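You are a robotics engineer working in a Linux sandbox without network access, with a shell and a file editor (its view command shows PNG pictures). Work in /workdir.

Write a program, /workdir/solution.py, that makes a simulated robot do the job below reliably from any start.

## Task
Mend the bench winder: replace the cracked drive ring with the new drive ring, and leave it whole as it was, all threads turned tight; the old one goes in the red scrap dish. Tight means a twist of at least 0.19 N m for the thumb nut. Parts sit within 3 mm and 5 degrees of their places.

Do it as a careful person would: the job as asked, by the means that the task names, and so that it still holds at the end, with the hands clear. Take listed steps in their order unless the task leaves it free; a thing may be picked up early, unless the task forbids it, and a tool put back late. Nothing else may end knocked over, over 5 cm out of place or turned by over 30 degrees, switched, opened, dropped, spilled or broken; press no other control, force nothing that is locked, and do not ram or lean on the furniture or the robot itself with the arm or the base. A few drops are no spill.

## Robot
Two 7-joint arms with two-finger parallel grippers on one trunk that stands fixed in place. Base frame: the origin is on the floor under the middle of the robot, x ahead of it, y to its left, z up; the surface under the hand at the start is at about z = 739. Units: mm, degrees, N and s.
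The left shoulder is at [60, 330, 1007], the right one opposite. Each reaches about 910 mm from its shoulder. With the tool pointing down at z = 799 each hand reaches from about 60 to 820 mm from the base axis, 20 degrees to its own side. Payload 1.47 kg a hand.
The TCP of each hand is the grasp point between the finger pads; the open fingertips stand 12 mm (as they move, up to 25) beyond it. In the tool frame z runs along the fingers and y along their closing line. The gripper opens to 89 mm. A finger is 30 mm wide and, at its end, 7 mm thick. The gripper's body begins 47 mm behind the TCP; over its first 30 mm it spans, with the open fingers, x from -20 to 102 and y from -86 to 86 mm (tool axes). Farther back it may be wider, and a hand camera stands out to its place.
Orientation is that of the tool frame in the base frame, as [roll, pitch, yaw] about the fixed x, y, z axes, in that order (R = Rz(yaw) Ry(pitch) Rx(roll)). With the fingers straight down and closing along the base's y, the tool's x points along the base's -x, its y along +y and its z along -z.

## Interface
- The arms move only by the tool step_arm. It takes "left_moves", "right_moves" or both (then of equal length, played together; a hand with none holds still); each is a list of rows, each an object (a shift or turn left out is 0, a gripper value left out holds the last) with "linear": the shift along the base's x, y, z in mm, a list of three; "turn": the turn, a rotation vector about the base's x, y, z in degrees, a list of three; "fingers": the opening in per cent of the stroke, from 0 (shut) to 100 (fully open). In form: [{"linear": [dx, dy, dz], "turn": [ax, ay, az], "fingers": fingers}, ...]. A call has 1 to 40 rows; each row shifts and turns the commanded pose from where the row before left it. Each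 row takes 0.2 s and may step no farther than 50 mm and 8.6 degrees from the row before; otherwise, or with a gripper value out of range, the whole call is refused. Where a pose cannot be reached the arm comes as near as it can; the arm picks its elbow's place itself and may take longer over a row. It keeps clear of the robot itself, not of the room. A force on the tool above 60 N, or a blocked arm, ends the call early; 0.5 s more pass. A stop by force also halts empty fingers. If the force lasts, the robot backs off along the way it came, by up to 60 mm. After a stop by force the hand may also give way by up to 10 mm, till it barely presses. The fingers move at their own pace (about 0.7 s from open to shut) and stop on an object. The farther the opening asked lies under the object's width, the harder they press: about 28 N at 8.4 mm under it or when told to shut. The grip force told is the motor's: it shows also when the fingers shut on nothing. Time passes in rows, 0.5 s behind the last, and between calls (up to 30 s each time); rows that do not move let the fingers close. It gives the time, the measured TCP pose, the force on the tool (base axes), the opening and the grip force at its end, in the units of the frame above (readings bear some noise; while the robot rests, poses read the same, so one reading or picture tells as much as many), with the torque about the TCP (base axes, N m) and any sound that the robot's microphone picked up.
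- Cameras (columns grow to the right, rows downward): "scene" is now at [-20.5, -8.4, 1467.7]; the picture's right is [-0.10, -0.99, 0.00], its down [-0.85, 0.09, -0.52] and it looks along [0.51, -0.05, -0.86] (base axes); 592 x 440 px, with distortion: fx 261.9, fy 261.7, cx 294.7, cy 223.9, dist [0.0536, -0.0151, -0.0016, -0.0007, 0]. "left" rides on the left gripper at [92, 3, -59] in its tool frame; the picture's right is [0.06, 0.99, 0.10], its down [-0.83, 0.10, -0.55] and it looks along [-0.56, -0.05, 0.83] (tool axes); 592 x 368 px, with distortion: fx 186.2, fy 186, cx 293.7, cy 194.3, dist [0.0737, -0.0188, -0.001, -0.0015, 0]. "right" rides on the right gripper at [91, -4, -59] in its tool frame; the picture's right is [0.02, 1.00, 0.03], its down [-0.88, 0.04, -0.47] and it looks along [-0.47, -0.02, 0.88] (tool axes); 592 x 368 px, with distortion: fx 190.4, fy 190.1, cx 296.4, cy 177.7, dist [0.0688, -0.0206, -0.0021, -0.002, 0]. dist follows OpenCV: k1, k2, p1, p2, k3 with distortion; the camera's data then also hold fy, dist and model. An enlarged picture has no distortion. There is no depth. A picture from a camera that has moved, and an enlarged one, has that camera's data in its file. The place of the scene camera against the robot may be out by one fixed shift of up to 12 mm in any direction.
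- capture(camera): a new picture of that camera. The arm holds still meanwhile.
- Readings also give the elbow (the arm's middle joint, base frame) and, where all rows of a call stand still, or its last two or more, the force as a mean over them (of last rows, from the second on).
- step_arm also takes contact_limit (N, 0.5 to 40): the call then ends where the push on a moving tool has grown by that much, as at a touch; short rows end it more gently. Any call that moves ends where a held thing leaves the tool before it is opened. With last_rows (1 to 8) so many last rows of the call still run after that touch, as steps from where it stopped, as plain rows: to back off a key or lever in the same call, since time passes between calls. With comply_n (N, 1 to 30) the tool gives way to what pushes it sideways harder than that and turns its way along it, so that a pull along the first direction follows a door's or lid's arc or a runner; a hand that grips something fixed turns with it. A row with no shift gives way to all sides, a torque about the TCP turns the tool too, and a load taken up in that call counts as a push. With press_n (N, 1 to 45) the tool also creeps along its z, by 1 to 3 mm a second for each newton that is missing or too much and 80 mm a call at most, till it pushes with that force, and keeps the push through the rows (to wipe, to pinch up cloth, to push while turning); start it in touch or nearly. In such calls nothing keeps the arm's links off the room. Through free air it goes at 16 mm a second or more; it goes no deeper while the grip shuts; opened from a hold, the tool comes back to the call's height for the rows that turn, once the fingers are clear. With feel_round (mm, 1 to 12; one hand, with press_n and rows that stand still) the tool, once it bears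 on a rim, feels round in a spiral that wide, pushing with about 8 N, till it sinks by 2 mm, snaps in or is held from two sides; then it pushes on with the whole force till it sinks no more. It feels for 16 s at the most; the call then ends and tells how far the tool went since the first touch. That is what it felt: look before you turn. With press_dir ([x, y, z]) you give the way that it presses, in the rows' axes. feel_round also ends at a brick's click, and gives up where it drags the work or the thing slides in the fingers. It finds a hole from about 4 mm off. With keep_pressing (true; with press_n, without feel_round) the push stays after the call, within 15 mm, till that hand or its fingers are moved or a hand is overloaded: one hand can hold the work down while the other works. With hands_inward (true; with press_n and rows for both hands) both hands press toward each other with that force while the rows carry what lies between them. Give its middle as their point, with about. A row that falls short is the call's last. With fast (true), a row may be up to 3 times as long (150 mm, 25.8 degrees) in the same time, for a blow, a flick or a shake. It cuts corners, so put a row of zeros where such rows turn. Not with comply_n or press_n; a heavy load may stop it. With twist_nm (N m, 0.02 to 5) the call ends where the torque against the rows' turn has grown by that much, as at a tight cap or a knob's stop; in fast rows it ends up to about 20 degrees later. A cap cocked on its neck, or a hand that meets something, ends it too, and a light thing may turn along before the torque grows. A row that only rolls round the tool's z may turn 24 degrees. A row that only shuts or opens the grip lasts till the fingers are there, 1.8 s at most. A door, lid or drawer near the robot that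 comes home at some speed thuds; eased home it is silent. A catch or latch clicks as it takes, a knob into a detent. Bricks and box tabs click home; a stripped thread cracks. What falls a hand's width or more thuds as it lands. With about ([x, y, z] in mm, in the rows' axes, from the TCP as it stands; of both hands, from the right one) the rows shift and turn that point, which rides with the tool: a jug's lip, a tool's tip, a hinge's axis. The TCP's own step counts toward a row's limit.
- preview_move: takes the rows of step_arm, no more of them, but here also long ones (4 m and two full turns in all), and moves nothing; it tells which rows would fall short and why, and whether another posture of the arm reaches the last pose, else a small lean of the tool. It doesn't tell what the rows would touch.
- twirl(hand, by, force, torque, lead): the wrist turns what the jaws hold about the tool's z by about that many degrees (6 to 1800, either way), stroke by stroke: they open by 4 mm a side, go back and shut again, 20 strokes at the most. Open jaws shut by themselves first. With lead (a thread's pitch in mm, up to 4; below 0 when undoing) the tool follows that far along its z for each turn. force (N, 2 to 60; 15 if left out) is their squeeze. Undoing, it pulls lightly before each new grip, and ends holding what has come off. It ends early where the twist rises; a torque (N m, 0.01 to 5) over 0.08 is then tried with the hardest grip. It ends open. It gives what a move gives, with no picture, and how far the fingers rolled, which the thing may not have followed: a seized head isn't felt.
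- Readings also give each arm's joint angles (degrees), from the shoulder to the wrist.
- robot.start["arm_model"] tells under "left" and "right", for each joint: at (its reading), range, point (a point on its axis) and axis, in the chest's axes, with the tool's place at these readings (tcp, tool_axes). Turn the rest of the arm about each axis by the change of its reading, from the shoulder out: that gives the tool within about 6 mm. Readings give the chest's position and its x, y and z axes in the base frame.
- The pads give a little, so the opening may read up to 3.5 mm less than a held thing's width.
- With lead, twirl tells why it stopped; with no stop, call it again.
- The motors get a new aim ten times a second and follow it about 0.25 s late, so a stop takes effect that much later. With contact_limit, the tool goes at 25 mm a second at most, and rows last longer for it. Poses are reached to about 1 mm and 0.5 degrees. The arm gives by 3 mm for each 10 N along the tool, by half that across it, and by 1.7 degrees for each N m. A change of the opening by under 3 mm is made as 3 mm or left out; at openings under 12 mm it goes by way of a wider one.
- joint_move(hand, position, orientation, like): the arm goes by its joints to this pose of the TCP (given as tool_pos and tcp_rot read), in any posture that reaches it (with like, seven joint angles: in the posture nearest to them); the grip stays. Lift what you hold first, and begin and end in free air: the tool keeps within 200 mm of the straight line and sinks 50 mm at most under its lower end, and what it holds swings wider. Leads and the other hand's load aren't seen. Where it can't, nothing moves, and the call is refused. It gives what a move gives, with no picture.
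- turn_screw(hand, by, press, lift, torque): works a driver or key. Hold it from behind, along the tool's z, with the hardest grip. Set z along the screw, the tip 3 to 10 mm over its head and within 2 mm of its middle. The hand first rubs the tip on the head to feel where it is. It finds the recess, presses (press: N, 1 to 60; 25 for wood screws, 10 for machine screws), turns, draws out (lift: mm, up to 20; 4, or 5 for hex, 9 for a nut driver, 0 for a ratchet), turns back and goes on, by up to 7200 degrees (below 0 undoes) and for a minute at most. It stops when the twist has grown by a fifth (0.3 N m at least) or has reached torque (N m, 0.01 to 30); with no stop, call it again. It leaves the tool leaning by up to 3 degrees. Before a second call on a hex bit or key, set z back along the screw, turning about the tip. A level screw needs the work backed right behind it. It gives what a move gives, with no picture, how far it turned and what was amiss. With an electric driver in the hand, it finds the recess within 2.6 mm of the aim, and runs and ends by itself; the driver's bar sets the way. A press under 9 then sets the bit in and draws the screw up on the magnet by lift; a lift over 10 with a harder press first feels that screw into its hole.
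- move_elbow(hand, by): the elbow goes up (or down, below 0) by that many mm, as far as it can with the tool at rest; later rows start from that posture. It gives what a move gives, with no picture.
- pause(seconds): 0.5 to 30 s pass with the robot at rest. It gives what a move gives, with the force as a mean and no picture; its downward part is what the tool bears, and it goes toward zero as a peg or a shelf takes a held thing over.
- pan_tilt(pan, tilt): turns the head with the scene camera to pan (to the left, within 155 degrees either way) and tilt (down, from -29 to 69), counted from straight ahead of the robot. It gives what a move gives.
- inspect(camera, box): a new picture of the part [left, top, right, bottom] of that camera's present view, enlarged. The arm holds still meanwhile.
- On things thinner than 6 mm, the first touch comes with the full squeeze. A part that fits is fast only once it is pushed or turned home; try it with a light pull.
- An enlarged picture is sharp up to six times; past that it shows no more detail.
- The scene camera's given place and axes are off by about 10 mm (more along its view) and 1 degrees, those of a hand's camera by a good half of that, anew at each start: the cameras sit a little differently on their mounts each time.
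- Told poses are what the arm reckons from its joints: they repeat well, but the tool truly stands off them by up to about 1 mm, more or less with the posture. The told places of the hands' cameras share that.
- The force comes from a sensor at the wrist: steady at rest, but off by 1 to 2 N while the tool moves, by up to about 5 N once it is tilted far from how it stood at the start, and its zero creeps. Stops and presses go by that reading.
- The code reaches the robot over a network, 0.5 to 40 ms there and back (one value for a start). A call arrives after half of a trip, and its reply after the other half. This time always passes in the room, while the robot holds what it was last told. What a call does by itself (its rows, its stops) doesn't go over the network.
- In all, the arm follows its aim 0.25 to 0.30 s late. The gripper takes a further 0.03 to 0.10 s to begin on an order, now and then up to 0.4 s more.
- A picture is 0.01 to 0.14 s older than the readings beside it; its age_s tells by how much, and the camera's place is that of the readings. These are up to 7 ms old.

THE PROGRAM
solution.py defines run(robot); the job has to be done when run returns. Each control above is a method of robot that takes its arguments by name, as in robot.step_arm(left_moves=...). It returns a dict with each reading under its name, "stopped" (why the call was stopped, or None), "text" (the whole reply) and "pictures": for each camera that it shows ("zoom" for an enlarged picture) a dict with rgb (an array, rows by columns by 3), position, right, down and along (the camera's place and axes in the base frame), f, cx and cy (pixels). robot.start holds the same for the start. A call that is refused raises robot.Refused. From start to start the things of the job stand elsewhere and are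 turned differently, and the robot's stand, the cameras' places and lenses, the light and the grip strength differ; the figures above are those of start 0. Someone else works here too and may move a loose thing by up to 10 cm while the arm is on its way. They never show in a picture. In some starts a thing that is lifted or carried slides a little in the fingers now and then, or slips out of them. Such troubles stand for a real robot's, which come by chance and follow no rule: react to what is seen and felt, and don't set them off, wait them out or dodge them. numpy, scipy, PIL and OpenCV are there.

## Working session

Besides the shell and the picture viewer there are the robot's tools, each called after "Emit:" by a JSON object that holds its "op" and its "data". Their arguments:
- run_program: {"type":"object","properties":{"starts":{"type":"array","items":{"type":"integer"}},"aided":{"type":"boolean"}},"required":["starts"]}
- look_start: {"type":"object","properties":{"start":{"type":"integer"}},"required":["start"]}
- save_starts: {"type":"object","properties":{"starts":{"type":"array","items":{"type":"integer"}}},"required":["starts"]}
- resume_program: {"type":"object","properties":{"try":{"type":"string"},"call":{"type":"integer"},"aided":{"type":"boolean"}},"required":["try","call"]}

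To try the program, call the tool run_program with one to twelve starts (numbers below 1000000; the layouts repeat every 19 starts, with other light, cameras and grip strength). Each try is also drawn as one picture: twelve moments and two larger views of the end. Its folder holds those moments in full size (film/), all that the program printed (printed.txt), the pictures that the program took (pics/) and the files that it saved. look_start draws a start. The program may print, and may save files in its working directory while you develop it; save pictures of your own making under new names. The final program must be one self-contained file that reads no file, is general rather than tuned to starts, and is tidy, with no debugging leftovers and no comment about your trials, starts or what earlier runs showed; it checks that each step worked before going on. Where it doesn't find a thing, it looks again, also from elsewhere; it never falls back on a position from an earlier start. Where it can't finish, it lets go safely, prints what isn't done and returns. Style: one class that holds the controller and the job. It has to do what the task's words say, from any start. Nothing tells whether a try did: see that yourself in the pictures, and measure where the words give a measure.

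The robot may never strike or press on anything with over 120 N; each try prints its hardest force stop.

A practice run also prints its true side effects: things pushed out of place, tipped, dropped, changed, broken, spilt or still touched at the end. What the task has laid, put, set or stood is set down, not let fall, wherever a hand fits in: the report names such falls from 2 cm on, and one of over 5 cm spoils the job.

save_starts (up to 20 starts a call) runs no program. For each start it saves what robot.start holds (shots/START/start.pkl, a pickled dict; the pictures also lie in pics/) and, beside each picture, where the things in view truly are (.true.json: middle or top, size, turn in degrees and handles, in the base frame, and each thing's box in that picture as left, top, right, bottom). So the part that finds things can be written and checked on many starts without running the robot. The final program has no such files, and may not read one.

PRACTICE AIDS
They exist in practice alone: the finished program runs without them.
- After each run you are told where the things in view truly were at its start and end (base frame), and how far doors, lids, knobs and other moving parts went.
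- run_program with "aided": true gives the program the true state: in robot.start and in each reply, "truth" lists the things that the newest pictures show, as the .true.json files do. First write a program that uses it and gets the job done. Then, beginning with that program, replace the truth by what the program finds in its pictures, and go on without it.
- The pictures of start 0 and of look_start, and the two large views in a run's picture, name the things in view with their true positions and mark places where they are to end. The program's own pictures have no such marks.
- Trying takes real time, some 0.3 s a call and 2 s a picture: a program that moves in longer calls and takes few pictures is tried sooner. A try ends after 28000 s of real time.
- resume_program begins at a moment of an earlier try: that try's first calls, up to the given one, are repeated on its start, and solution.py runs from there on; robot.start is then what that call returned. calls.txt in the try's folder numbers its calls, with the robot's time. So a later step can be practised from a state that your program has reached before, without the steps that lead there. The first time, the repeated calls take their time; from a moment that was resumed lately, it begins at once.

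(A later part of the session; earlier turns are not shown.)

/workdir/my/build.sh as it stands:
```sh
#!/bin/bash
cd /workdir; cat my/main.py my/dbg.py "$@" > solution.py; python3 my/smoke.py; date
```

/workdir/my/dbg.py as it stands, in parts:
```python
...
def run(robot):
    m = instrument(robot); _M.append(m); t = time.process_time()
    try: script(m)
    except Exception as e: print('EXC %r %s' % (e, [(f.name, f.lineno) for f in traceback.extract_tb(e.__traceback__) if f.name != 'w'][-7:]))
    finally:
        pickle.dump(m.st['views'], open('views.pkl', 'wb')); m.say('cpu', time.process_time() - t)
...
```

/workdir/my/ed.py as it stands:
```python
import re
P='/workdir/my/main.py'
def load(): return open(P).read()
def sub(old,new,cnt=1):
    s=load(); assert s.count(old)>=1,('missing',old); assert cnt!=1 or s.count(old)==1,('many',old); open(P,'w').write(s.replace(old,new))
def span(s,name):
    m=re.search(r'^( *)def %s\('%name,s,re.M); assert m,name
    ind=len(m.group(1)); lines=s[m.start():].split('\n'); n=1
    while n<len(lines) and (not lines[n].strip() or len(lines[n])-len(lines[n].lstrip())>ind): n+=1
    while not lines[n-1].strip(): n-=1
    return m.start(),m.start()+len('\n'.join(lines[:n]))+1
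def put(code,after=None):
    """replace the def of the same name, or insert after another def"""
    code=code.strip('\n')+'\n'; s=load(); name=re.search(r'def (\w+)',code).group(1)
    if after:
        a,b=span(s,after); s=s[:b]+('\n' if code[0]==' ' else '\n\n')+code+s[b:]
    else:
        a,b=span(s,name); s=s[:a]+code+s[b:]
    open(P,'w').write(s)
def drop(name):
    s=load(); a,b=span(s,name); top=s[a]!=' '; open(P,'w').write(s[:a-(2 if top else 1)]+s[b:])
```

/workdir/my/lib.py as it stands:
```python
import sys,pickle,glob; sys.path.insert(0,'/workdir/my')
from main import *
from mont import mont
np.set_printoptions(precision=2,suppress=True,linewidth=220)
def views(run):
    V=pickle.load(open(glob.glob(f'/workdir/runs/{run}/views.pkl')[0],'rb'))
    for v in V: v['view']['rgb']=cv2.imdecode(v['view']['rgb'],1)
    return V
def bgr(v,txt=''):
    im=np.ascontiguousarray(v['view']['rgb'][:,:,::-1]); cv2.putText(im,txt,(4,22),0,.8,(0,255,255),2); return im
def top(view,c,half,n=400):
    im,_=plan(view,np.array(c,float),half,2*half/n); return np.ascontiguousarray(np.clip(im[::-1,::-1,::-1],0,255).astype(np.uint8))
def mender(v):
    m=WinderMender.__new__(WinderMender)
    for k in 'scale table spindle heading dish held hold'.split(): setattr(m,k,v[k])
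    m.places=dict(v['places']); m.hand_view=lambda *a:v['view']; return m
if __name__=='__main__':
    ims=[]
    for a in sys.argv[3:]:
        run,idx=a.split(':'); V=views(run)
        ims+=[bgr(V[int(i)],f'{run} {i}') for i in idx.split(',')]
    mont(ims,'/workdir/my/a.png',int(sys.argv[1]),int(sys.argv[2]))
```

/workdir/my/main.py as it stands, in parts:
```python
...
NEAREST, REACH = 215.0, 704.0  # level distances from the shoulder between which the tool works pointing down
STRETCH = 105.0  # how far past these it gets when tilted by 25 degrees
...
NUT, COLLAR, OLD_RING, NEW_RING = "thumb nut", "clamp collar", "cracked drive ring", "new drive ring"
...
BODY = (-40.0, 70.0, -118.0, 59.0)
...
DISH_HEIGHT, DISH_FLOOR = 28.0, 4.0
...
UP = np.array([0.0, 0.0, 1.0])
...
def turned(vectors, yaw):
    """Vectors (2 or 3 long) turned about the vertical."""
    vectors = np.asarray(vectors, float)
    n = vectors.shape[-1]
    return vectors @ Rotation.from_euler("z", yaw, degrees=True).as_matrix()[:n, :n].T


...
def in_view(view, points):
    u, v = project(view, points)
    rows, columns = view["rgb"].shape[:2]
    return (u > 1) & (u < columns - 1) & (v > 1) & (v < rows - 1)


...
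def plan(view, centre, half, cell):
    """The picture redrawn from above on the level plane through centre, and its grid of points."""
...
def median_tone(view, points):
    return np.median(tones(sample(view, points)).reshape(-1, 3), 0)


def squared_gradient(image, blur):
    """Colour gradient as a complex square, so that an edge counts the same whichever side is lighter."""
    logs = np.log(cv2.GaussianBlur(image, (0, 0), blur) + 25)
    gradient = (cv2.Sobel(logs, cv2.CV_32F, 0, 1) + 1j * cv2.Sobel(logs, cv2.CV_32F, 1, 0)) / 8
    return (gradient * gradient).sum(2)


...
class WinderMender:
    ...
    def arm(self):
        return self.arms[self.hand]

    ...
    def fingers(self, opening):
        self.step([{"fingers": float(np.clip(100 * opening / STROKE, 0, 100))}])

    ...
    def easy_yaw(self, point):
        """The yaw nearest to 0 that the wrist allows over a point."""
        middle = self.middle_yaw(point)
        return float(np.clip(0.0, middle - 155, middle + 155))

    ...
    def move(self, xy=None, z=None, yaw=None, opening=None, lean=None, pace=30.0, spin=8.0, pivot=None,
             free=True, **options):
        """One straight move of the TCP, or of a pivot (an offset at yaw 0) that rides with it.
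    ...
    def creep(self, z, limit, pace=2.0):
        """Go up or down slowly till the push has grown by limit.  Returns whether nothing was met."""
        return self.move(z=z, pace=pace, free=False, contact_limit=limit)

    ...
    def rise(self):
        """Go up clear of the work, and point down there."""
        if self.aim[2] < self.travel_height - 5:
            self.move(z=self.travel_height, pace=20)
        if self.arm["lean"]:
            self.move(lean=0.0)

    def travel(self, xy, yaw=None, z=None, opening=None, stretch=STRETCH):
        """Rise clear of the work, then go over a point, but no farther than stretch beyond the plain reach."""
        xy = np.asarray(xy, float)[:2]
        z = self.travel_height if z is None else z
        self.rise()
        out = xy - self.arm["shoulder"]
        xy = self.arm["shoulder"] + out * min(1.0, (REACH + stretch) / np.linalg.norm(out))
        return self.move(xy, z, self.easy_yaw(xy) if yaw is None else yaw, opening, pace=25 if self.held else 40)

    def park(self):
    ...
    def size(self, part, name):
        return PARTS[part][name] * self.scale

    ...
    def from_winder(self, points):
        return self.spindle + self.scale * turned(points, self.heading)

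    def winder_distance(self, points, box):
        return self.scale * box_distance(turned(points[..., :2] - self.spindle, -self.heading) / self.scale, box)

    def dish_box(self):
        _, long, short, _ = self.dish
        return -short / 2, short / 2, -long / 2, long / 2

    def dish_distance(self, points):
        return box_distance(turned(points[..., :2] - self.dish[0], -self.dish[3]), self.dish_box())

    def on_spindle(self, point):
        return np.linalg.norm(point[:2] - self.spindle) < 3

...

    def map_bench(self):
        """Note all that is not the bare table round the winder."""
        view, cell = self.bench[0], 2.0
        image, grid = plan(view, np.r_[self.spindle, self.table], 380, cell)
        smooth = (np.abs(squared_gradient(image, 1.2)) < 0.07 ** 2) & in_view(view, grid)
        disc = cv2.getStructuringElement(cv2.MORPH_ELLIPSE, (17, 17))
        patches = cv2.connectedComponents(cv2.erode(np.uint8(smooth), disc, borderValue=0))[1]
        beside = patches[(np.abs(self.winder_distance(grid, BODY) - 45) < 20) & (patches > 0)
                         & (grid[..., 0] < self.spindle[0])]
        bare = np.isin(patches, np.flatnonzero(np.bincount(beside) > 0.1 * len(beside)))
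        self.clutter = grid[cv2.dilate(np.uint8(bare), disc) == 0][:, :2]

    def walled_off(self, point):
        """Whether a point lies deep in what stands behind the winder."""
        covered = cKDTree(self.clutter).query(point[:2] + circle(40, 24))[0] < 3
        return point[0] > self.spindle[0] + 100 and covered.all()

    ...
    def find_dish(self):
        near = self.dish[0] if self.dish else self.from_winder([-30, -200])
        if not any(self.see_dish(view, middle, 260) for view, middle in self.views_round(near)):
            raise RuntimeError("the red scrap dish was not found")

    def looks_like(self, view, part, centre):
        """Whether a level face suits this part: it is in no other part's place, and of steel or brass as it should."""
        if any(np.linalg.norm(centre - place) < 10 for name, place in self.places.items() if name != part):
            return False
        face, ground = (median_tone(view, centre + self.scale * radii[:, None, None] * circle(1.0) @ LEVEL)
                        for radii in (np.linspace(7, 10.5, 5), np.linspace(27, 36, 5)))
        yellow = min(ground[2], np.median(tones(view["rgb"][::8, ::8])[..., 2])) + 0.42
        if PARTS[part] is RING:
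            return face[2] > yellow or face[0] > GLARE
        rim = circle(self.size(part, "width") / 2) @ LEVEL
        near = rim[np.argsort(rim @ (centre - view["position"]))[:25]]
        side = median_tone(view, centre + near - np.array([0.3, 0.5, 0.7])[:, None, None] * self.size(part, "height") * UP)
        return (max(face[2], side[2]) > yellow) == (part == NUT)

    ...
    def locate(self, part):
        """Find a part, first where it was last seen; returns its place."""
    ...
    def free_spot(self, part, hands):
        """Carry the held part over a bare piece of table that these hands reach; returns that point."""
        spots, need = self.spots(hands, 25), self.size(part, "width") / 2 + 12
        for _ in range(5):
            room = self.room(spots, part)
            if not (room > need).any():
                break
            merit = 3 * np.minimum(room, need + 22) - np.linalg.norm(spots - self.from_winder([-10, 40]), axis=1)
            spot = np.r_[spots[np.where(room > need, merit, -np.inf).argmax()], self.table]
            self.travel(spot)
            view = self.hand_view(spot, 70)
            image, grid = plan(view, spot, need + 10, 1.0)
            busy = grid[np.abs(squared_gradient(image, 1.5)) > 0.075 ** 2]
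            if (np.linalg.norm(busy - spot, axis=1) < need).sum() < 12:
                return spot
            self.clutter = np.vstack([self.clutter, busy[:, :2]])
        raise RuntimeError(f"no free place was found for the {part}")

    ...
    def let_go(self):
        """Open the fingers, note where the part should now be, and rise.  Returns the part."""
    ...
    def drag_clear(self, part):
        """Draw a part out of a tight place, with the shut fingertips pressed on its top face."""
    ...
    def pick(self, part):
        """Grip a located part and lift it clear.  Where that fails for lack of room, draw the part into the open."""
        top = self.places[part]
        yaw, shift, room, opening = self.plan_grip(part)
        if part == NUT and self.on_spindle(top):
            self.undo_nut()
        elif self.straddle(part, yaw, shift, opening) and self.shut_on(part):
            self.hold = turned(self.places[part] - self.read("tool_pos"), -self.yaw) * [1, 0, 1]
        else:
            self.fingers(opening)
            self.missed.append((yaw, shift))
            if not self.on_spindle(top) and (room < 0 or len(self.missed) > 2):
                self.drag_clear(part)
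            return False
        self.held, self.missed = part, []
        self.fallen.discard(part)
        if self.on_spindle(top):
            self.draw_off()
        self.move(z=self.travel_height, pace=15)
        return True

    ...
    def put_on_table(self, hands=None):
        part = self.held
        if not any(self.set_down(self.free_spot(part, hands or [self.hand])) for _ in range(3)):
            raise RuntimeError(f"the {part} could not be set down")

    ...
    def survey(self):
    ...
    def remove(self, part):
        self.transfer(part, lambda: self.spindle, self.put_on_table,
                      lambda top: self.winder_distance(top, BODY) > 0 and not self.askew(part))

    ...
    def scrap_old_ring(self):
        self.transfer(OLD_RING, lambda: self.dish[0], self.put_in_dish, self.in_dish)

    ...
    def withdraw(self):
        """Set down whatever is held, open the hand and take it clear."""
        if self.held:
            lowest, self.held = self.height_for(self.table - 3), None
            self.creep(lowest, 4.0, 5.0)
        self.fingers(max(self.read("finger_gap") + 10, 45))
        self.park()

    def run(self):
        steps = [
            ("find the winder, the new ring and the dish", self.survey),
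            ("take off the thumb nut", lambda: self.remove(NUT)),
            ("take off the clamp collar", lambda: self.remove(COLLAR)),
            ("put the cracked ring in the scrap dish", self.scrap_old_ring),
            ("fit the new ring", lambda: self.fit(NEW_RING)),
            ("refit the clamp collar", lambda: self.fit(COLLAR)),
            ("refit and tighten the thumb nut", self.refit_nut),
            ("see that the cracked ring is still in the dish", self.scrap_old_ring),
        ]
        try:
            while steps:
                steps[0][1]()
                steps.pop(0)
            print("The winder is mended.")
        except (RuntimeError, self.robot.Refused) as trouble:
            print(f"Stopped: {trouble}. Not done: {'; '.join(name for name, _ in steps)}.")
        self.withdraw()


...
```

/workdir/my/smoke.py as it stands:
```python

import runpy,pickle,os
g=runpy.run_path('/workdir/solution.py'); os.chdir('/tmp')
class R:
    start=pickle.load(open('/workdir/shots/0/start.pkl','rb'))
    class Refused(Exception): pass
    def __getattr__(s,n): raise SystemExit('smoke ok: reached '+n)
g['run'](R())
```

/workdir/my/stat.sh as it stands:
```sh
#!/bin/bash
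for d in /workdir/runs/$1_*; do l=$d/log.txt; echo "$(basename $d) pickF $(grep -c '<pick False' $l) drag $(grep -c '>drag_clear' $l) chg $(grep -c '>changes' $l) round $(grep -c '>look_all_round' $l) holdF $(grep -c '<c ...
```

```bash
cd /workdir && cat > my/e5.py <<'E'
from ed import *
put('''
    def travel(self, xy, yaw=None, z=None, opening=None, stretch=STRETCH):
        """Rise clear of the work, then go over a point, but no farther than stretch beyond the plain reach."""
        out = xy[:2] - self.arm["shoulder"]
        xy = self.arm["shoulder"] + out * min(1.0, (REACH + stretch) / np.linalg.norm(out))
        self.rise()
        return self.move(xy, self.travel_height if z is None else z, self.easy_yaw(xy) if yaw is None else yaw,
                         opening, pace=25 if self.held else 40)
''')
sub("np.linalg.norm(spots - self.from_winder([-10, 40]), axis=1)","np.linalg.norm(spots - self.from_winder([0, 110]), axis=1)")
E
cd my && python3 e5.py && cat > expH.py <<'E'

def script(m):
    import builtins
    if m.robot.start['truth'] and any(t['name'] == NUT and t['centre'][1] < -30 for t in m.robot.start['truth']):
        cal = m.calibrate_on_nut
        def right(g): m.hand = 'right'; return cal(g)
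        m.calibrate_on_nut = right
        return m.run()
    m.survey()
    def true(tag, p):
        t = m.st['T'][p]; print(tag, round(m.reading['time_s']), p[:7], m.places[p].round(1), t['centre'], t['tilt'], 'dish', m.st['T']['red scrap dish']['centre'][:2] if 'centre' in m.st['T']['red scrap dish'] else m.dish[0])
    m.remove(NUT)
    m.locate(NUT); m.pick(NUT); m.travel(m.from_winder([-20, 78]), 90 + m.heading); m.creep(m.table + 20, 3.0, 4.0); m.let_go()
    m.locate(NUT); true('wall', NUT); m.drag_clear(NUT); m.locate(NUT); true('dragged', NUT)
    m.pick(NUT); m.put_on_table()
    m.remove(COLLAR); m.scrap_old_ring(); true('dish', OLD_RING)
    top = m.places[OLD_RING]; box = m.dish_box(); r = m.size(OLD_RING, 'width') / 2 + 4
    goal = m.dish[0] + turned([box[1] - r, box[3] - r], m.dish[3]); way = (goal - top[:2]) / np.linalg.norm(goal - top[:2])
    yaw = np.degrees(np.arctan2(way[1], way[0])) + 90
    m.travel(top[:2] - (r + 6) * way, yaw, opening=0); m.fingers(0); m.creep(m.table + DISH_FLOOR + 28, 3.0, 4.0)
    m.move(goal - (r + 2) * way, pace=2, contact_limit=3.0); m.places[OLD_RING][:2] = goal
    m.locate(OLD_RING); m.find_dish(); true('corner', OLD_RING)
    m.fallen.add(OLD_RING); m.scrap_old_ring(); true('end', OLD_RING); print(m.fallen)
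    m.withdraw()
E
./build.sh my/expH.py
```

```text
EXC KeyError('truth') [('run', 1511), ('script', 1525)]
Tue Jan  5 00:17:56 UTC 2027
```

Emit:
{"op": "run_program", "data": {"starts": [18,6,10], "aided": true}}

```text
start 18: the program ran to its end; ended at 516 s after 302 calls; force stops 0; side effects: none; picture: runs/026_start18/film.png
truly, at the start (base frame, mm): new drive ring middle [455.0, 44.0, 755.0], turned 152.0 degrees; clamp collar middle [441.0, -69.0, 817.0], turned -97.0 degrees; thumb nut middle [441.0, -69.0, 829.0], turned -97.0 degrees; cracked drive ring middle [441.0, -69.0, 805.0], turned -97.0 degrees; red scrap dish top [374.0, -321.0, 752.0], turned -84.0 degrees; leaflet middle [634.0, -92.0, 888.0], turned -97.0 degrees; scrap dish middle [374.0, -321.0, 762.0], turned -84.0 degrees; bust section middle [314.0, -456.0, 768.0], turned -39.0 degrees; waist section middle [429.0, -485.0, 769.0], turned -145.0 degrees
truly, at the end (base frame, mm): new drive ring middle [441.0, -69.0, 805.0], turned -156.0 degrees; clamp collar middle [440.0, -69.0, 817.0], turned -98.0 degrees; thumb nut middle [441.0, -69.0, 829.0], turned 154.0 degrees; cracked drive ring middle [374.0, -321.0, 759.0], turned -121.0 degrees; red scrap dish top [374.0, -321.0, 752.0], turned -84.0 degrees; hip section middle [300.0, -630.0, 772.0], turned -122.0 degrees; bust section middle [314.0, -456.0, 768.0], turned -39.0 degrees; shoulder section middle [424.0, -613.0, 777.0], turned -82.0 degrees; waist section middle [429.0, -485.0, 769.0], turned -145.0 degrees; cast iron foot middle [412.0, -746.0, 766.0], turned -107.0 degrees; scrap dish middle [374.0, -321.0, 762.0], turned -84.0 degrees
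The thumb nut took a twist of 0.30 N m.
The winder is mended.

start 6: the program ran to its end; ended at 445 s after 250 calls; force stops 0; side effects: none; picture: runs/026_start6/film.png
truly, at the start (base frame, mm): new drive ring middle [543.0, 204.0, 741.0], turned 92.0 degrees; clamp collar middle [554.0, 71.0, 803.0], turned -94.0 degrees; thumb nut middle [554.0, 71.0, 815.0], turned -94.0 degrees; cracked drive ring middle [554.0, 71.0, 790.0], turned -94.0 degrees; red scrap dish top [509.0, -172.0, 738.0], turned -92.0 degrees; scrap dish middle [509.0, -172.0, 748.0], turned -92.0 degrees; bust section middle [423.0, -386.0, 752.0], turned -105.0 degrees; waist section middle [568.0, -381.0, 755.0], turned -81.0 degrees; leaflet middle [772.0, -35.0, 876.0], turned -90.0 degrees; shoulder section middle [602.0, -473.0, 762.0], turned -97.0 degrees
truly, at the end (base frame, mm): new drive ring middle [543.0, 204.0, 741.0], turned 92.0 degrees; clamp collar middle [570.0, 281.0, 740.0], turned -74.0 degrees; thumb nut middle [475.0, 165.0, 740.0], turned -100.0 degrees; cracked drive ring middle [532.0, -140.0, 745.0], turned -94.0 degrees; red scrap dish top [532.0, -140.0, 738.0], turned -91.0 degrees; hip section middle [504.0, -540.0, 757.0], turned -44.0 degrees; bust section middle [423.0, -386.0, 752.0], turned -105.0 degrees; cast iron foot middle [493.0, -671.0, 751.0], turned -65.0 degrees
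wall 270 thumb n [537.7 154.3 745.7] [538.0, 154.0, 740.0] 0 dish [ 510.05 -171.88]
dragged 298 thumb n [522.5 163.4 745.7] [523.0, 163.0, 740.0] 0 dish [ 510.05 -171.88]
dish 384 cracked [ 510.6 -171.8  750.8] [510.0, -172.0, 745.0] 0 dish [ 510.5  -172.13]
corner 411 cracked [ 533.  -138.9  750.8] [533.0, -140.0, 745.0] 0 dish [ 532.5  -139.63]
end 439 cracked [ 532.4 -139.7  750.8] [532.0, -140.0, 745.0] 0 dish [ 532.5  -140.38]
set()

start 10: the program ran to its end; ended at 435 s after 240 calls; force stops 0; side effects: none; picture: runs/026_start10/film.png
truly, at the start (base frame, mm): new drive ring middle [473.0, 154.0, 748.0], turned -108.0 degrees; clamp collar middle [426.0, 45.0, 812.0], turned -94.0 degrees; thumb nut middle [426.0, 45.0, 825.0], turned -94.0 degrees; cracked drive ring middle [426.0, 45.0, 800.0], turned -94.0 degrees; red scrap dish top [378.0, -179.0, 745.0], turned -97.0 degrees; scrap dish middle [378.0, -179.0, 755.0], turned -97.0 degrees; bust section middle [378.0, -337.0, 761.0], turned -71.0 degrees; leaflet middle [704.0, 59.0, 873.0], turned -86.0 degrees; waist section middle [541.0, -379.0, 762.0], turned -121.0 degrees
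truly, at the end (base frame, mm): new drive ring middle [473.0, 154.0, 748.0], turned -108.0 degrees; clamp collar middle [436.0, 224.0, 747.0], turned -86.0 degrees; thumb nut middle [393.0, 174.0, 748.0], turned -131.0 degrees; cracked drive ring middle [396.0, -156.0, 752.0], turned -103.0 degrees; red scrap dish top [396.0, -157.0, 745.0], turned -97.0 degrees; hip section middle [324.0, -536.0, 763.0], turned -55.0 degrees; cast iron foot middle [385.0, -725.0, 756.0], turned -103.0 degrees; shoulder section middle [468.0, -516.0, 769.0], turned -117.0 degrees; bust section middle [378.0, -337.0, 761.0], turned -71.0 degrees
wall 254 thumb n [409.4 130.5 753.5] [409.0, 130.0, 748.0] 0 dish [ 378.4  -178.61]
dragged 285 thumb n [401.1 145.4 753.5] [401.0, 146.0, 748.0] 0 dish [ 378.4  -178.61]
dish 374 cracked [ 377.6 -178.9  758.5] [378.0, -179.0, 752.0] 0 dish [ 378.64 -179.4 ]
corner 400 cracked [ 399.3 -150.8  758.5] [399.0, -151.0, 752.0] 0 dish [ 395.37 -156.08]
end 429 cracked [ 395.4 -156.   758.5] [396.0, -156.0, 752.0] 0 dish [ 395.07 -156.1 ]
set()
```

```bash
cd /workdir && cat > my/e6.py <<'E'
from ed import *
sub('''            if not self.on_spindle(top) and (room < 0 or len(self.missed) > 2):''','''            if not self.on_spindle(top) and self.dish_distance(top) > 0 and (room < 0 or len(self.missed) > 2):''')
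put('''
    def map_bench(self):
        """Note all that is not the bare table round the winder."""
        view = self.bench[0]
        image, grid = plan(view, np.r_[self.spindle, self.table], 380, 2.0)
        roughness = np.where(in_view(view, grid), np.abs(squared_gradient(image, 1.2)), np.inf)
        disc = cv2.getStructuringElement(cv2.MORPH_ELLIPSE, (17, 17))
        band = (np.abs(self.winder_distance(grid, BODY) - 45) < 20) & (grid[..., 0] < self.spindle[0])
        for grain in (0.07, 0.1, 0.14):
            patches = cv2.connectedComponents(cv2.erode(np.uint8(roughness < grain ** 2), disc, borderValue=0))[1]
            beside = patches[band & (patches > 0)]
            if len(beside) > 0.4 * band.sum():
                break
        bare = np.isin(patches, np.flatnonzero(np.bincount(beside) > 0.1 * len(beside)))
        self.clutter = grid[cv2.dilate(np.uint8(bare), disc) == 0][:, :2]
''')
sub('''        for _ in range(5):
            room = self.room(spots, part)''','''        for grain in (0.075, 0.075, 0.075, 0.09, 0.11, 0.14):
            room = self.room(spots, part)''')
sub("> 0.075 ** 2]","> grain ** 2]")
sub("        except (RuntimeError, self.robot.Refused) as trouble:","        except (RuntimeError, ValueError, self.robot.Refused) as trouble:")
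sub('''        side = median_tone(view, centre + near - np.array([0.3, 0.5, 0.7])[:, None, None] * self.size(part, "height") * UP)
''','''        depths = self.size(part, "height") * np.array([0.3, 0.5, 0.7])
        side = median_tone(view, centre + near - depths[:, None, None] * UP)
''')
E
cd my && python3 e6.py && awk 'length>120{print FILENAME": "FNR": "length}' main.py; python3 - <<'E'
from lib import *
import os
for d in sorted(glob.glob('/workdir/runs/015_*')+glob.glob('/workdir/runs/025_*')):
    V=views(os.path.basename(d)); m=mender(V[-1]); view=V[1]['view'] if V[1]['by'][0]=='try_winder' else V[0]['view']
    image, grid = plan(view, np.r_[m.spindle, m.table], 380, 2.0)
    r = np.where(in_view(view, grid), np.abs(squared_gradient(image, 1.2)), np.inf); disc = cv2.getStructuringElement(cv2.MORPH_ELLIPSE, (17, 17))
    band = (np.abs(m.winder_distance(grid, BODY) - 45) < 20) & (grid[..., 0] < m.spindle[0])
    print(d[-7:],[round(float(cv2.erode(np.uint8(r<g*g),disc,borderValue=0)[band].mean()),2) for g in (.03,.05,.07)],end='; ')
E
./build.sh
```

```text
_start0 [0.02, 0.37, 0.43]; _start1 [0.04, 0.71, 0.74]; start10 [0.23, 0.75, 0.78]; _start2 [0.0, 0.29, 0.48]; _start3 [0.11, 0.68, 0.73]; _start4 [0.09, 0.79, 0.84]; _start5 [0.07, 0.66, 0.75]; _start6 [0.02, 0.59, 0.73]; _start7 [0.16, 0.81, 0.82]; _start8 [0.06, 0.52, 0.56]; _start0 [0.01, 0.36, 0.42]; start12 [0.25, 0.72, 0.75]; start13 [0.02, 0.62, 0.7]; start16 [0.19, 0.9, 0.93]; _start2 [0.0, 0.38, 0.5]; _start4 [0.12, 0.77, 0.84]; _start7 [0.2, 0.81, 0.83]; _start9 [0.16, 0.89, 0.93]; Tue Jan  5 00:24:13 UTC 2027smoke ok: reached step_arm
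```

Emit:
{"op": "run_program", "data": {"starts": [30,33,36,41,43,46,39,44,48,56], "aided": true}}

```text
start 30: the program ran to its end; ended at 605 s after 401 calls; force stops 0; side effects: none; picture: runs/027_start30/film.png
truly, at the start (base frame, mm): new drive ring middle [596.0, 243.0, 750.0], turned -137.0 degrees; clamp collar middle [487.0, 156.0, 809.0], turned -83.0 degrees; thumb nut middle [487.0, 156.0, 821.0], turned -83.0 degrees; cracked drive ring middle [487.0, 156.0, 798.0], turned -83.0 degrees; red scrap dish top [465.0, -72.0, 748.0], turned -74.0 degrees; scrap dish middle [465.0, -72.0, 758.0], turned -74.0 degrees; bust section middle [549.0, -290.0, 761.0], turned -47.0 degrees
truly, at the end (base frame, mm): new drive ring middle [487.0, 156.0, 798.0], turned -151.0 degrees; clamp collar middle [488.0, 156.0, 809.0], turned -88.0 degrees; thumb nut middle [487.0, 156.0, 821.0], turned 74.0 degrees; cracked drive ring middle [465.0, -72.0, 754.0], turned -75.0 degrees; red scrap dish top [465.0, -72.0, 748.0], turned -75.0 degrees; hip section middle [457.0, -400.0, 766.0], turned -76.0 degrees
The thumb nut took a twist of 0.26 N m.
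The winder is mended.

start 33: the program ran to its end; ended at 634 s after 382 calls; force stops 0; side effects: none; picture: runs/027_start33/film.png
truly, at the start (base frame, mm): new drive ring middle [349.0, 95.0, 749.0], turned 176.0 degrees; clamp collar middle [383.0, -17.0, 811.0], turned -93.0 degrees; thumb nut middle [383.0, -17.0, 823.0], turned -93.0 degrees; cracked drive ring middle [383.0, -17.0, 799.0], turned -93.0 degrees; red scrap dish top [346.0, -258.0, 746.0], turned -93.0 degrees; leaflet middle [612.0, 33.0, 875.0], turned -106.0 degrees; waist section middle [484.0, -400.0, 762.0], turned -56.0 degrees; bust section middle [366.0, -413.0, 760.0], turned -121.0 degrees; scrap dish middle [346.0, -258.0, 757.0], turned -93.0 degrees; shoulder section middle [463.0, -529.0, 773.0], turned -98.0 degrees; hip section middle [357.0, -582.0, 767.0], turned -70.0 degrees
truly, at the end (base frame, mm): new drive ring middle [383.0, -17.0, 799.0], turned 127.0 degrees; clamp collar middle [383.0, -17.0, 811.0], turned -171.0 degrees; thumb nut middle [383.0, -17.0, 823.0], turned 33.0 degrees; cracked drive ring middle [347.0, -258.0, 753.0], turned -97.0 degrees; red scrap dish top [346.0, -258.0, 746.0], turned -93.0 degrees; hip section middle [357.0, -582.0, 767.0], turned -70.0 degrees; bust section middle [366.0, -413.0, 760.0], turned -121.0 degrees; shoulder section middle [463.0, -529.0, 773.0], turned -98.0 degrees; cast iron foot middle [399.0, -778.0, 759.0], turned -147.0 degrees; waist section middle [484.0, -400.0, 762.0], turned -56.0 degrees
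Looking again: the clamp collar slipped out of the fingers.
Looking again: the cracked drive ring slipped out of the fingers.
The thumb nut took a twist of 0.27 N m.
The winder is mended.

start 36: the program ran to its end; ended at 467 s after 278 calls; force stops 0; side effects: none; picture: runs/027_start36/film.png
truly, at the start (base frame, mm): new drive ring middle [323.0, 93.0, 748.0], turned 37.0 degrees; clamp collar middle [376.0, -13.0, 809.0], turned -93.0 degrees; thumb nut middle [376.0, -13.0, 821.0], turned -93.0 degrees; cracked drive ring middle [376.0, -13.0, 797.0], turned -93.0 degrees; red scrap dish top [341.0, -250.0, 746.0], turned -78.0 degrees; leaflet middle [574.0, -141.0, 882.0], turned -95.0 degrees; scrap dish middle [341.0, -250.0, 757.0], turned -78.0 degrees; waist section middle [410.0, -416.0, 765.0], turned -62.0 degrees; bust section middle [288.0, -385.0, 761.0], turned -105.0 degrees; hip section middle [347.0, -532.0, 765.0], turned -116.0 degrees
truly, at the end (base frame, mm): new drive ring middle [376.0, -13.0, 797.0], turned 53.0 degrees; clamp collar middle [375.0, -13.0, 809.0], turned -94.0 degrees; thumb nut middle [376.0, -13.0, 821.0], turned 150.0 degrees; cracked drive ring middle [343.0, -251.0, 753.0], turned -84.0 degrees; red scrap dish top [341.0, -250.0, 746.0], turned -78.0 degrees; hip section middle [347.0, -532.0, 765.0], turned -116.0 degrees; bust section middle [288.0, -385.0, 761.0], turned -105.0 degrees; cast iron foot middle [363.0, -736.0, 757.0], turned -112.0 degrees; waist section middle [410.0, -416.0, 765.0], turned -62.0 degrees; shoulder section middle [490.0, -523.0, 769.0], turned -123.0 degrees
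The thumb nut took a twist of 0.29 N m.
The winder is mended.

start 41: the program ran to its end; ended at 571 s after 311 calls; force stops 0; side effects: none; picture: runs/027_start41/film.png
truly, at the start (base frame, mm): new drive ring middle [362.0, 113.0, 753.0], turned 150.0 degrees; clamp collar middle [477.0, -18.0, 812.0], turned -90.0 degrees; thumb nut middle [477.0, -18.0, 823.0], turned -90.0 degrees; cracked drive ring middle [477.0, -18.0, 800.0], turned -90.0 degrees; red scrap dish top [421.0, -243.0, 750.0], turned -72.0 degrees; scrap dish middle [421.0, -243.0, 760.0], turned -72.0 degrees; leaflet middle [687.0, -97.0, 875.0], turned -86.0 degrees; bust section middle [424.0, -390.0, 764.0], turned -123.0 degrees
truly, at the end (base frame, mm): new drive ring middle [477.0, -18.0, 800.0], turned 150.0 degrees; clamp collar middle [477.0, -18.0, 812.0], turned -93.0 degrees; thumb nut middle [477.0, -18.0, 824.0], turned 20.0 degrees; cracked drive ring middle [423.0, -243.0, 757.0], turned -78.0 degrees; red scrap dish top [421.0, -243.0, 750.0], turned -72.0 degrees; hip section middle [414.0, -635.0, 769.0], turned -132.0 degrees; bust section middle [424.0, -390.0, 764.0], turned -123.0 degrees
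The thumb nut took a twist of 0.28 N m.
The winder is mended.

start 43: the program ran to its end; ended at 531 s after 321 calls; force stops 0; side effects: none; picture: runs/027_start43/film.png
truly, at the start (base frame, mm): new drive ring middle [460.0, 296.0, 749.0], turned -23.0 degrees; clamp collar middle [526.0, 60.0, 810.0], turned -95.0 degrees; thumb nut middle [526.0, 60.0, 822.0], turned -95.0 degrees; cracked drive ring middle [526.0, 60.0, 798.0], turned -95.0 degrees; red scrap dish top [453.0, -170.0, 746.0], turned -113.0 degrees; scrap dish middle [453.0, -170.0, 756.0], turned -113.0 degrees; bust section middle [417.0, -382.0, 762.0], turned -136.0 degrees
truly, at the end (base frame, mm): new drive ring middle [526.0, 60.0, 798.0], turned -44.0 degrees; clamp collar middle [526.0, 60.0, 810.0], turned -96.0 degrees; thumb nut middle [526.0, 60.0, 822.0], turned -177.0 degrees; cracked drive ring middle [453.0, -171.0, 753.0], turned -115.0 degrees; red scrap dish top [453.0, -170.0, 746.0], turned -113.0 degrees; hip section middle [460.0, -479.0, 766.0], turned -47.0 degrees; bust section middle [417.0, -382.0, 762.0], turned -136.0 degrees; cast iron foot middle [493.0, -619.0, 760.0], turned -74.0 degrees
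The thumb nut took a twist of 0.31 N m.
The winder is mended.

start 46: the program ran to its end; ended at 507 s after 295 calls; force stops 0; side effects: none; picture: runs/027_start46/film.png
truly, at the start (base frame, mm): new drive ring middle [372.0, 113.0, 756.0], turned -123.0 degrees; clamp collar middle [481.0, 97.0, 812.0], turned -87.0 degrees; thumb nut middle [481.0, 97.0, 822.0], turned -87.0 degrees; cracked drive ring middle [481.0, 97.0, 801.0], turned -87.0 degrees; red scrap dish top [460.0, -126.0, 754.0], turned -84.0 degrees; scrap dish middle [460.0, -126.0, 764.0], turned -84.0 degrees; bust section middle [506.0, -330.0, 768.0], turned -96.0 degrees; leaflet middle [679.0, 54.0, 877.0], turned -91.0 degrees; waist section middle [589.0, -392.0, 772.0], turned -51.0 degrees; hip section middle [436.0, -485.0, 771.0], turned -110.0 degrees
truly, at the end (base frame, mm): new drive ring middle [481.0, 97.0, 801.0], turned -124.0 degrees; clamp collar middle [481.0, 97.0, 812.0], turned -89.0 degrees; thumb nut middle [481.0, 97.0, 822.0], turned 146.0 degrees; cracked drive ring middle [461.0, -126.0, 760.0], turned -84.0 degrees; red scrap dish top [460.0, -126.0, 754.0], turned -84.0 degrees; hip section middle [436.0, -485.0, 771.0], turned -110.0 degrees; cast iron foot middle [524.0, -631.0, 767.0], turned -113.0 degrees
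The thumb nut took a twist of 0.31 N m.
The winder is mended.

start 39: the program ran to its end; ended at 566 s after 340 calls; force stops 0; side effects: none; picture: runs/027_start39/film.png
truly, at the start (base frame, mm): new drive ring middle [499.0, 251.0, 744.0], turned 43.0 degrees; clamp collar middle [503.0, 124.0, 803.0], turned -91.0 degrees; thumb nut middle [503.0, 124.0, 814.0], turned -91.0 degrees; cracked drive ring middle [503.0, 124.0, 791.0], turned -91.0 degrees; red scrap dish top [454.0, -91.0, 742.0], turned -100.0 degrees; scrap dish middle [454.0, -91.0, 753.0], turned -100.0 degrees; bust section middle [508.0, -304.0, 757.0], turned -105.0 degrees; leaflet middle [722.0, 87.0, 881.0], turned -84.0 degrees
truly, at the end (base frame, mm): new drive ring middle [503.0, 124.0, 791.0], turned 63.0 degrees; clamp collar middle [503.0, 124.0, 803.0], turned -98.0 degrees; thumb nut middle [503.0, 124.0, 814.0], turned 40.0 degrees; cracked drive ring middle [455.0, -91.0, 748.0], turned -94.0 degrees; red scrap dish top [454.0, -91.0, 742.0], turned -100.0 degrees; hip section middle [400.0, -403.0, 762.0], turned -54.0 degrees; cast iron foot middle [499.0, -569.0, 753.0], turned -96.0 degrees
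Looking again: the thumb nut slipped out of the fingers.
Looking again: the thumb nut slipped out of the fingers.
The thumb nut took a twist of 0.27 N m.
The winder is mended.

start 44: the program ran to its end; ended at 610 s after 354 calls; force stops 0; side effects: none; picture: runs/027_start44/film.png
truly, at the start (base frame, mm): new drive ring middle [543.0, 204.0, 741.0], turned 92.0 degrees; clamp collar middle [554.0, 71.0, 803.0], turned -94.0 degrees; thumb nut middle [554.0, 71.0, 815.0], turned -94.0 degrees; cracked drive ring middle [554.0, 71.0, 790.0], turned -94.0 degrees; red scrap dish top [509.0, -172.0, 738.0], turned -92.0 degrees; scrap dish middle [509.0, -172.0, 748.0], turned -92.0 degrees; bust section middle [423.0, -386.0, 752.0], turned -105.0 degrees; waist section middle [568.0, -381.0, 755.0], turned -81.0 degrees; leaflet middle [772.0, -35.0, 876.0], turned -90.0 degrees
truly, at the end (base frame, mm): new drive ring middle [554.0, 71.0, 790.0], turned 80.0 degrees; clamp collar middle [554.0, 70.0, 803.0], turned -44.0 degrees; thumb nut middle [554.0, 71.0, 815.0], turned 82.0 degrees; cracked drive ring middle [509.0, -172.0, 745.0], turned -94.0 degrees; red scrap dish top [509.0, -172.0, 738.0], turned -92.0 degrees; hip section middle [504.0, -540.0, 757.0], turned -44.0 degrees; bust section middle [423.0, -386.0, 752.0], turned -105.0 degrees; cast iron foot middle [493.0, -671.0, 751.0], turned -65.0 degrees
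Looking again: the thumb nut slipped out of the fingers.
The thumb nut took a twist of 0.34 N m.
The winder is mended.

start 48: the program ran to its end; ended at 516 s after 289 calls; force stops 0; side effects: none; picture: runs/027_start48/film.png
truly, at the start (base frame, mm): new drive ring middle [473.0, 154.0, 748.0], turned -108.0 degrees; clamp collar middle [426.0, 45.0, 812.0], turned -94.0 degrees; thumb nut middle [426.0, 45.0, 825.0], turned -94.0 degrees; cracked drive ring middle [426.0, 45.0, 800.0], turned -94.0 degrees; red scrap dish top [378.0, -179.0, 745.0], turned -97.0 degrees; scrap dish middle [378.0, -179.0, 755.0], turned -97.0 degrees; bust section middle [378.0, -337.0, 761.0], turned -71.0 degrees; waist section middle [541.0, -379.0, 762.0], turned -121.0 degrees; shoulder section middle [468.0, -516.0, 769.0], turned -117.0 degrees; leaflet middle [704.0, 59.0, 873.0], turned -86.0 degrees; hip section middle [324.0, -536.0, 763.0], turned -55.0 degrees
truly, at the end (base frame, mm): new drive ring middle [426.0, 45.0, 800.0], turned -168.0 degrees; clamp collar middle [426.0, 45.0, 812.0], turned -95.0 degrees; thumb nut middle [426.0, 45.0, 825.0], turned 143.0 degrees; cracked drive ring middle [379.0, -178.0, 752.0], turned -102.0 degrees; red scrap dish top [378.0, -179.0, 745.0], turned -97.0 degrees; hip section middle [324.0, -536.0, 763.0], turned -55.0 degrees; cast iron foot middle [385.0, -725.0, 756.0], turned -103.0 degrees; shoulder section middle [468.0, -516.0, 769.0], turned -117.0 degrees; bust section middle [378.0, -337.0, 761.0], turned -71.0 degrees
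The thumb nut took a twist of 0.28 N m.
The winder is mended.

start 56: the program ran to its end; ended at 586 s after 330 calls; force stops 0; side effects: none; picture: runs/027_start56/film.png
truly, at the start (base frame, mm): new drive ring middle [455.0, 44.0, 755.0], turned 152.0 degrees; clamp collar middle [441.0, -69.0, 817.0], turned -97.0 degrees; thumb nut middle [441.0, -69.0, 829.0], turned -97.0 degrees; cracked drive ring middle [441.0, -69.0, 805.0], turned -97.0 degrees; red scrap dish top [374.0, -321.0, 752.0], turned -84.0 degrees; scrap dish middle [374.0, -321.0, 762.0], turned -84.0 degrees; waist section middle [429.0, -485.0, 769.0], turned -145.0 degrees; bust section middle [314.0, -456.0, 768.0], turned -39.0 degrees; leaflet middle [634.0, -92.0, 888.0], turned -97.0 degrees; shoulder section middle [424.0, -613.0, 777.0], turned -82.0 degrees; hip section middle [300.0, -630.0, 772.0], turned -122.0 degrees
truly, at the end (base frame, mm): new drive ring middle [441.0, -70.0, 805.0], turned -148.0 degrees; clamp collar middle [441.0, -70.0, 817.0], turned -97.0 degrees; thumb nut middle [441.0, -69.0, 829.0], turned 166.0 degrees; cracked drive ring middle [374.0, -321.0, 759.0], turned -121.0 degrees; red scrap dish top [374.0, -321.0, 752.0], turned -84.0 degrees; hip section middle [300.0, -630.0, 772.0], turned -122.0 degrees; bust section middle [314.0, -456.0, 768.0], turned -39.0 degrees; shoulder section middle [424.0, -613.0, 777.0], turned -82.0 degrees; waist section middle [429.0, -485.0, 769.0], turned -145.0 degrees; cast iron foot middle [412.0, -746.0, 766.0], turned -107.0 degrees; scrap dish middle [374.0, -321.0, 762.0], turned -84.0 degrees
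The thumb nut took a twist of 0.29 N m.
The winder is mended.
```

```bash
cd /workdir && my/stat.sh 027 | sed -E 's/ [a-zA-Z]+ 0//g'; for s in 30 44 41; do awk '/>nip_nut/{printf "\n nip:"; f=1} /<nip_nut/{f=0} f&&/Mz/{for(i=1;i<=NF;i++) if($i=="Mz") printf " %s",$(i+1)}' runs/027_start$s/log.txt | sed 's/ 0\./ ./g'; echo; done; tail -8 runs/027_start30/log.txt | grep "\.#" | cut -c1-120; grep -n "<nip_nut" -B1 runs/027_start30/log.txt | tail -2 | cut -c1-140
cat > solution.py <<'E'
import numpy as np
def run(robot):
    def go(rows, **k): return robot.step_arm(left_moves=rows, **k)
    def nut(): return [t.get('turn', t.get('yaw')) for t in robot.capture(camera='left')['truth'] if t['name'] == 'thumb nut']
    idle = robot.start['left_moment'][2]; go([{'fingers': 0}]); out = []
    for k in range(14):
        r = go([{'turn': [0, 0, 0.6]}]); out.append((round(r['left_moment'][2] - idle, 2), *nut()))
    print(out); go([{'fingers': 45}]); go([{'linear': [0, 0, 30]}])
E
```

```text
027_start30 pickF 1 feel 2 spinN 1 nips 2
027_start33 pickF 1 drag 1 nips 1
027_start36 nips 1
027_start39 pickF 1 feel 1 nips 1
027_start41 feel 3 nips 1
027_start43 feel 1 nips 1
027_start44 pickF 1 nips 1
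027_start46 feel 1 spinN 1 nips 1
027_start48 nips 1
027_start56 nips 1

 nip: .0 -0.01 .0 .0 .05 -0.04 .23 .23 .2 .25 .21 .18 .18 .16 .11 .19 .24 .26 .28 .3 .24 .25 .22 .18 .19 .15 .1 .13 .15 .17 .23 .24 .25 .15 .15 .17 .15 .16 .14 .22 .22 .21 .01
 nip: .0 .0 .0 .0 -0.03 .01 .15 .17 .24 .28 .25 .24 .17 .16 .18 .14 .13 .2 .25 .25 .28 .24 .25 .22 .23 .19 .18 .13 .12 .1 .18 .2 .26 .2 .25 .2 .16 .19 .14 .13 .17 .22 .0

 nip: .02 .02 .01 .02 .01 -0.05 .22 .38 .36 .45 .0

 nip: -0.01 -0.01 -0.01 -0.01 -0.04 .05 .24 .24 .2 .22 .2 .15 .16 .17 .21 .27 .3 .33 .0
  .#400 t 600.1 l 464.2 -72.4 925.8 | -180.0 0.1 -179.9 F -0.2 0.3 -0.1 Mz -0.01 gap 63.2 0.0 q7 -117
    .#401 t 604.6 l 229.4 580.8 1073.2 | -180.0 -0.2 -84.1 F -0.3 0.1 -0.3 Mz -0.01 gap 63.2 0.1 q7 -139
773-      .#392 t 591.6 l 487.6 156.4 842.7 | -179.9 0.1 -138.9 F -0.1 0.2 -0.2 Mz 0.0 gap 37.3 0.2 q7 -105
774:    <nip_nut 0.260 
```

```bash
cd /workdir && cat solution.py && wc my/main.py && ls runs | tail -15
```

```text
import numpy as np
def run(robot):
    def go(rows, **k): return robot.step_arm(left_moves=rows, **k)
    def nut(): return [t.get('turn', t.get('yaw')) for t in robot.capture(camera='left')['truth'] if t['name'] == 'thumb nut']
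    idle = robot.start['left_moment'][2]; go([{'fingers': 0}]); out = []
    for k in range(14):
        r = go([{'turn': [0, 0, 0.6]}]); out.append((round(r['left_moment'][2] - idle, 2), *nut()))
    print(out); go([{'fingers': 45}]); go([{'linear': [0, 0, 30]}])
 1454  8786 74941 my/main.py
025_start7
025_start9
026_start10
026_start18
026_start6
027_start30
027_start33
027_start36
027_start39
027_start41
027_start43
027_start44
027_start46
027_start48
027_start56
```

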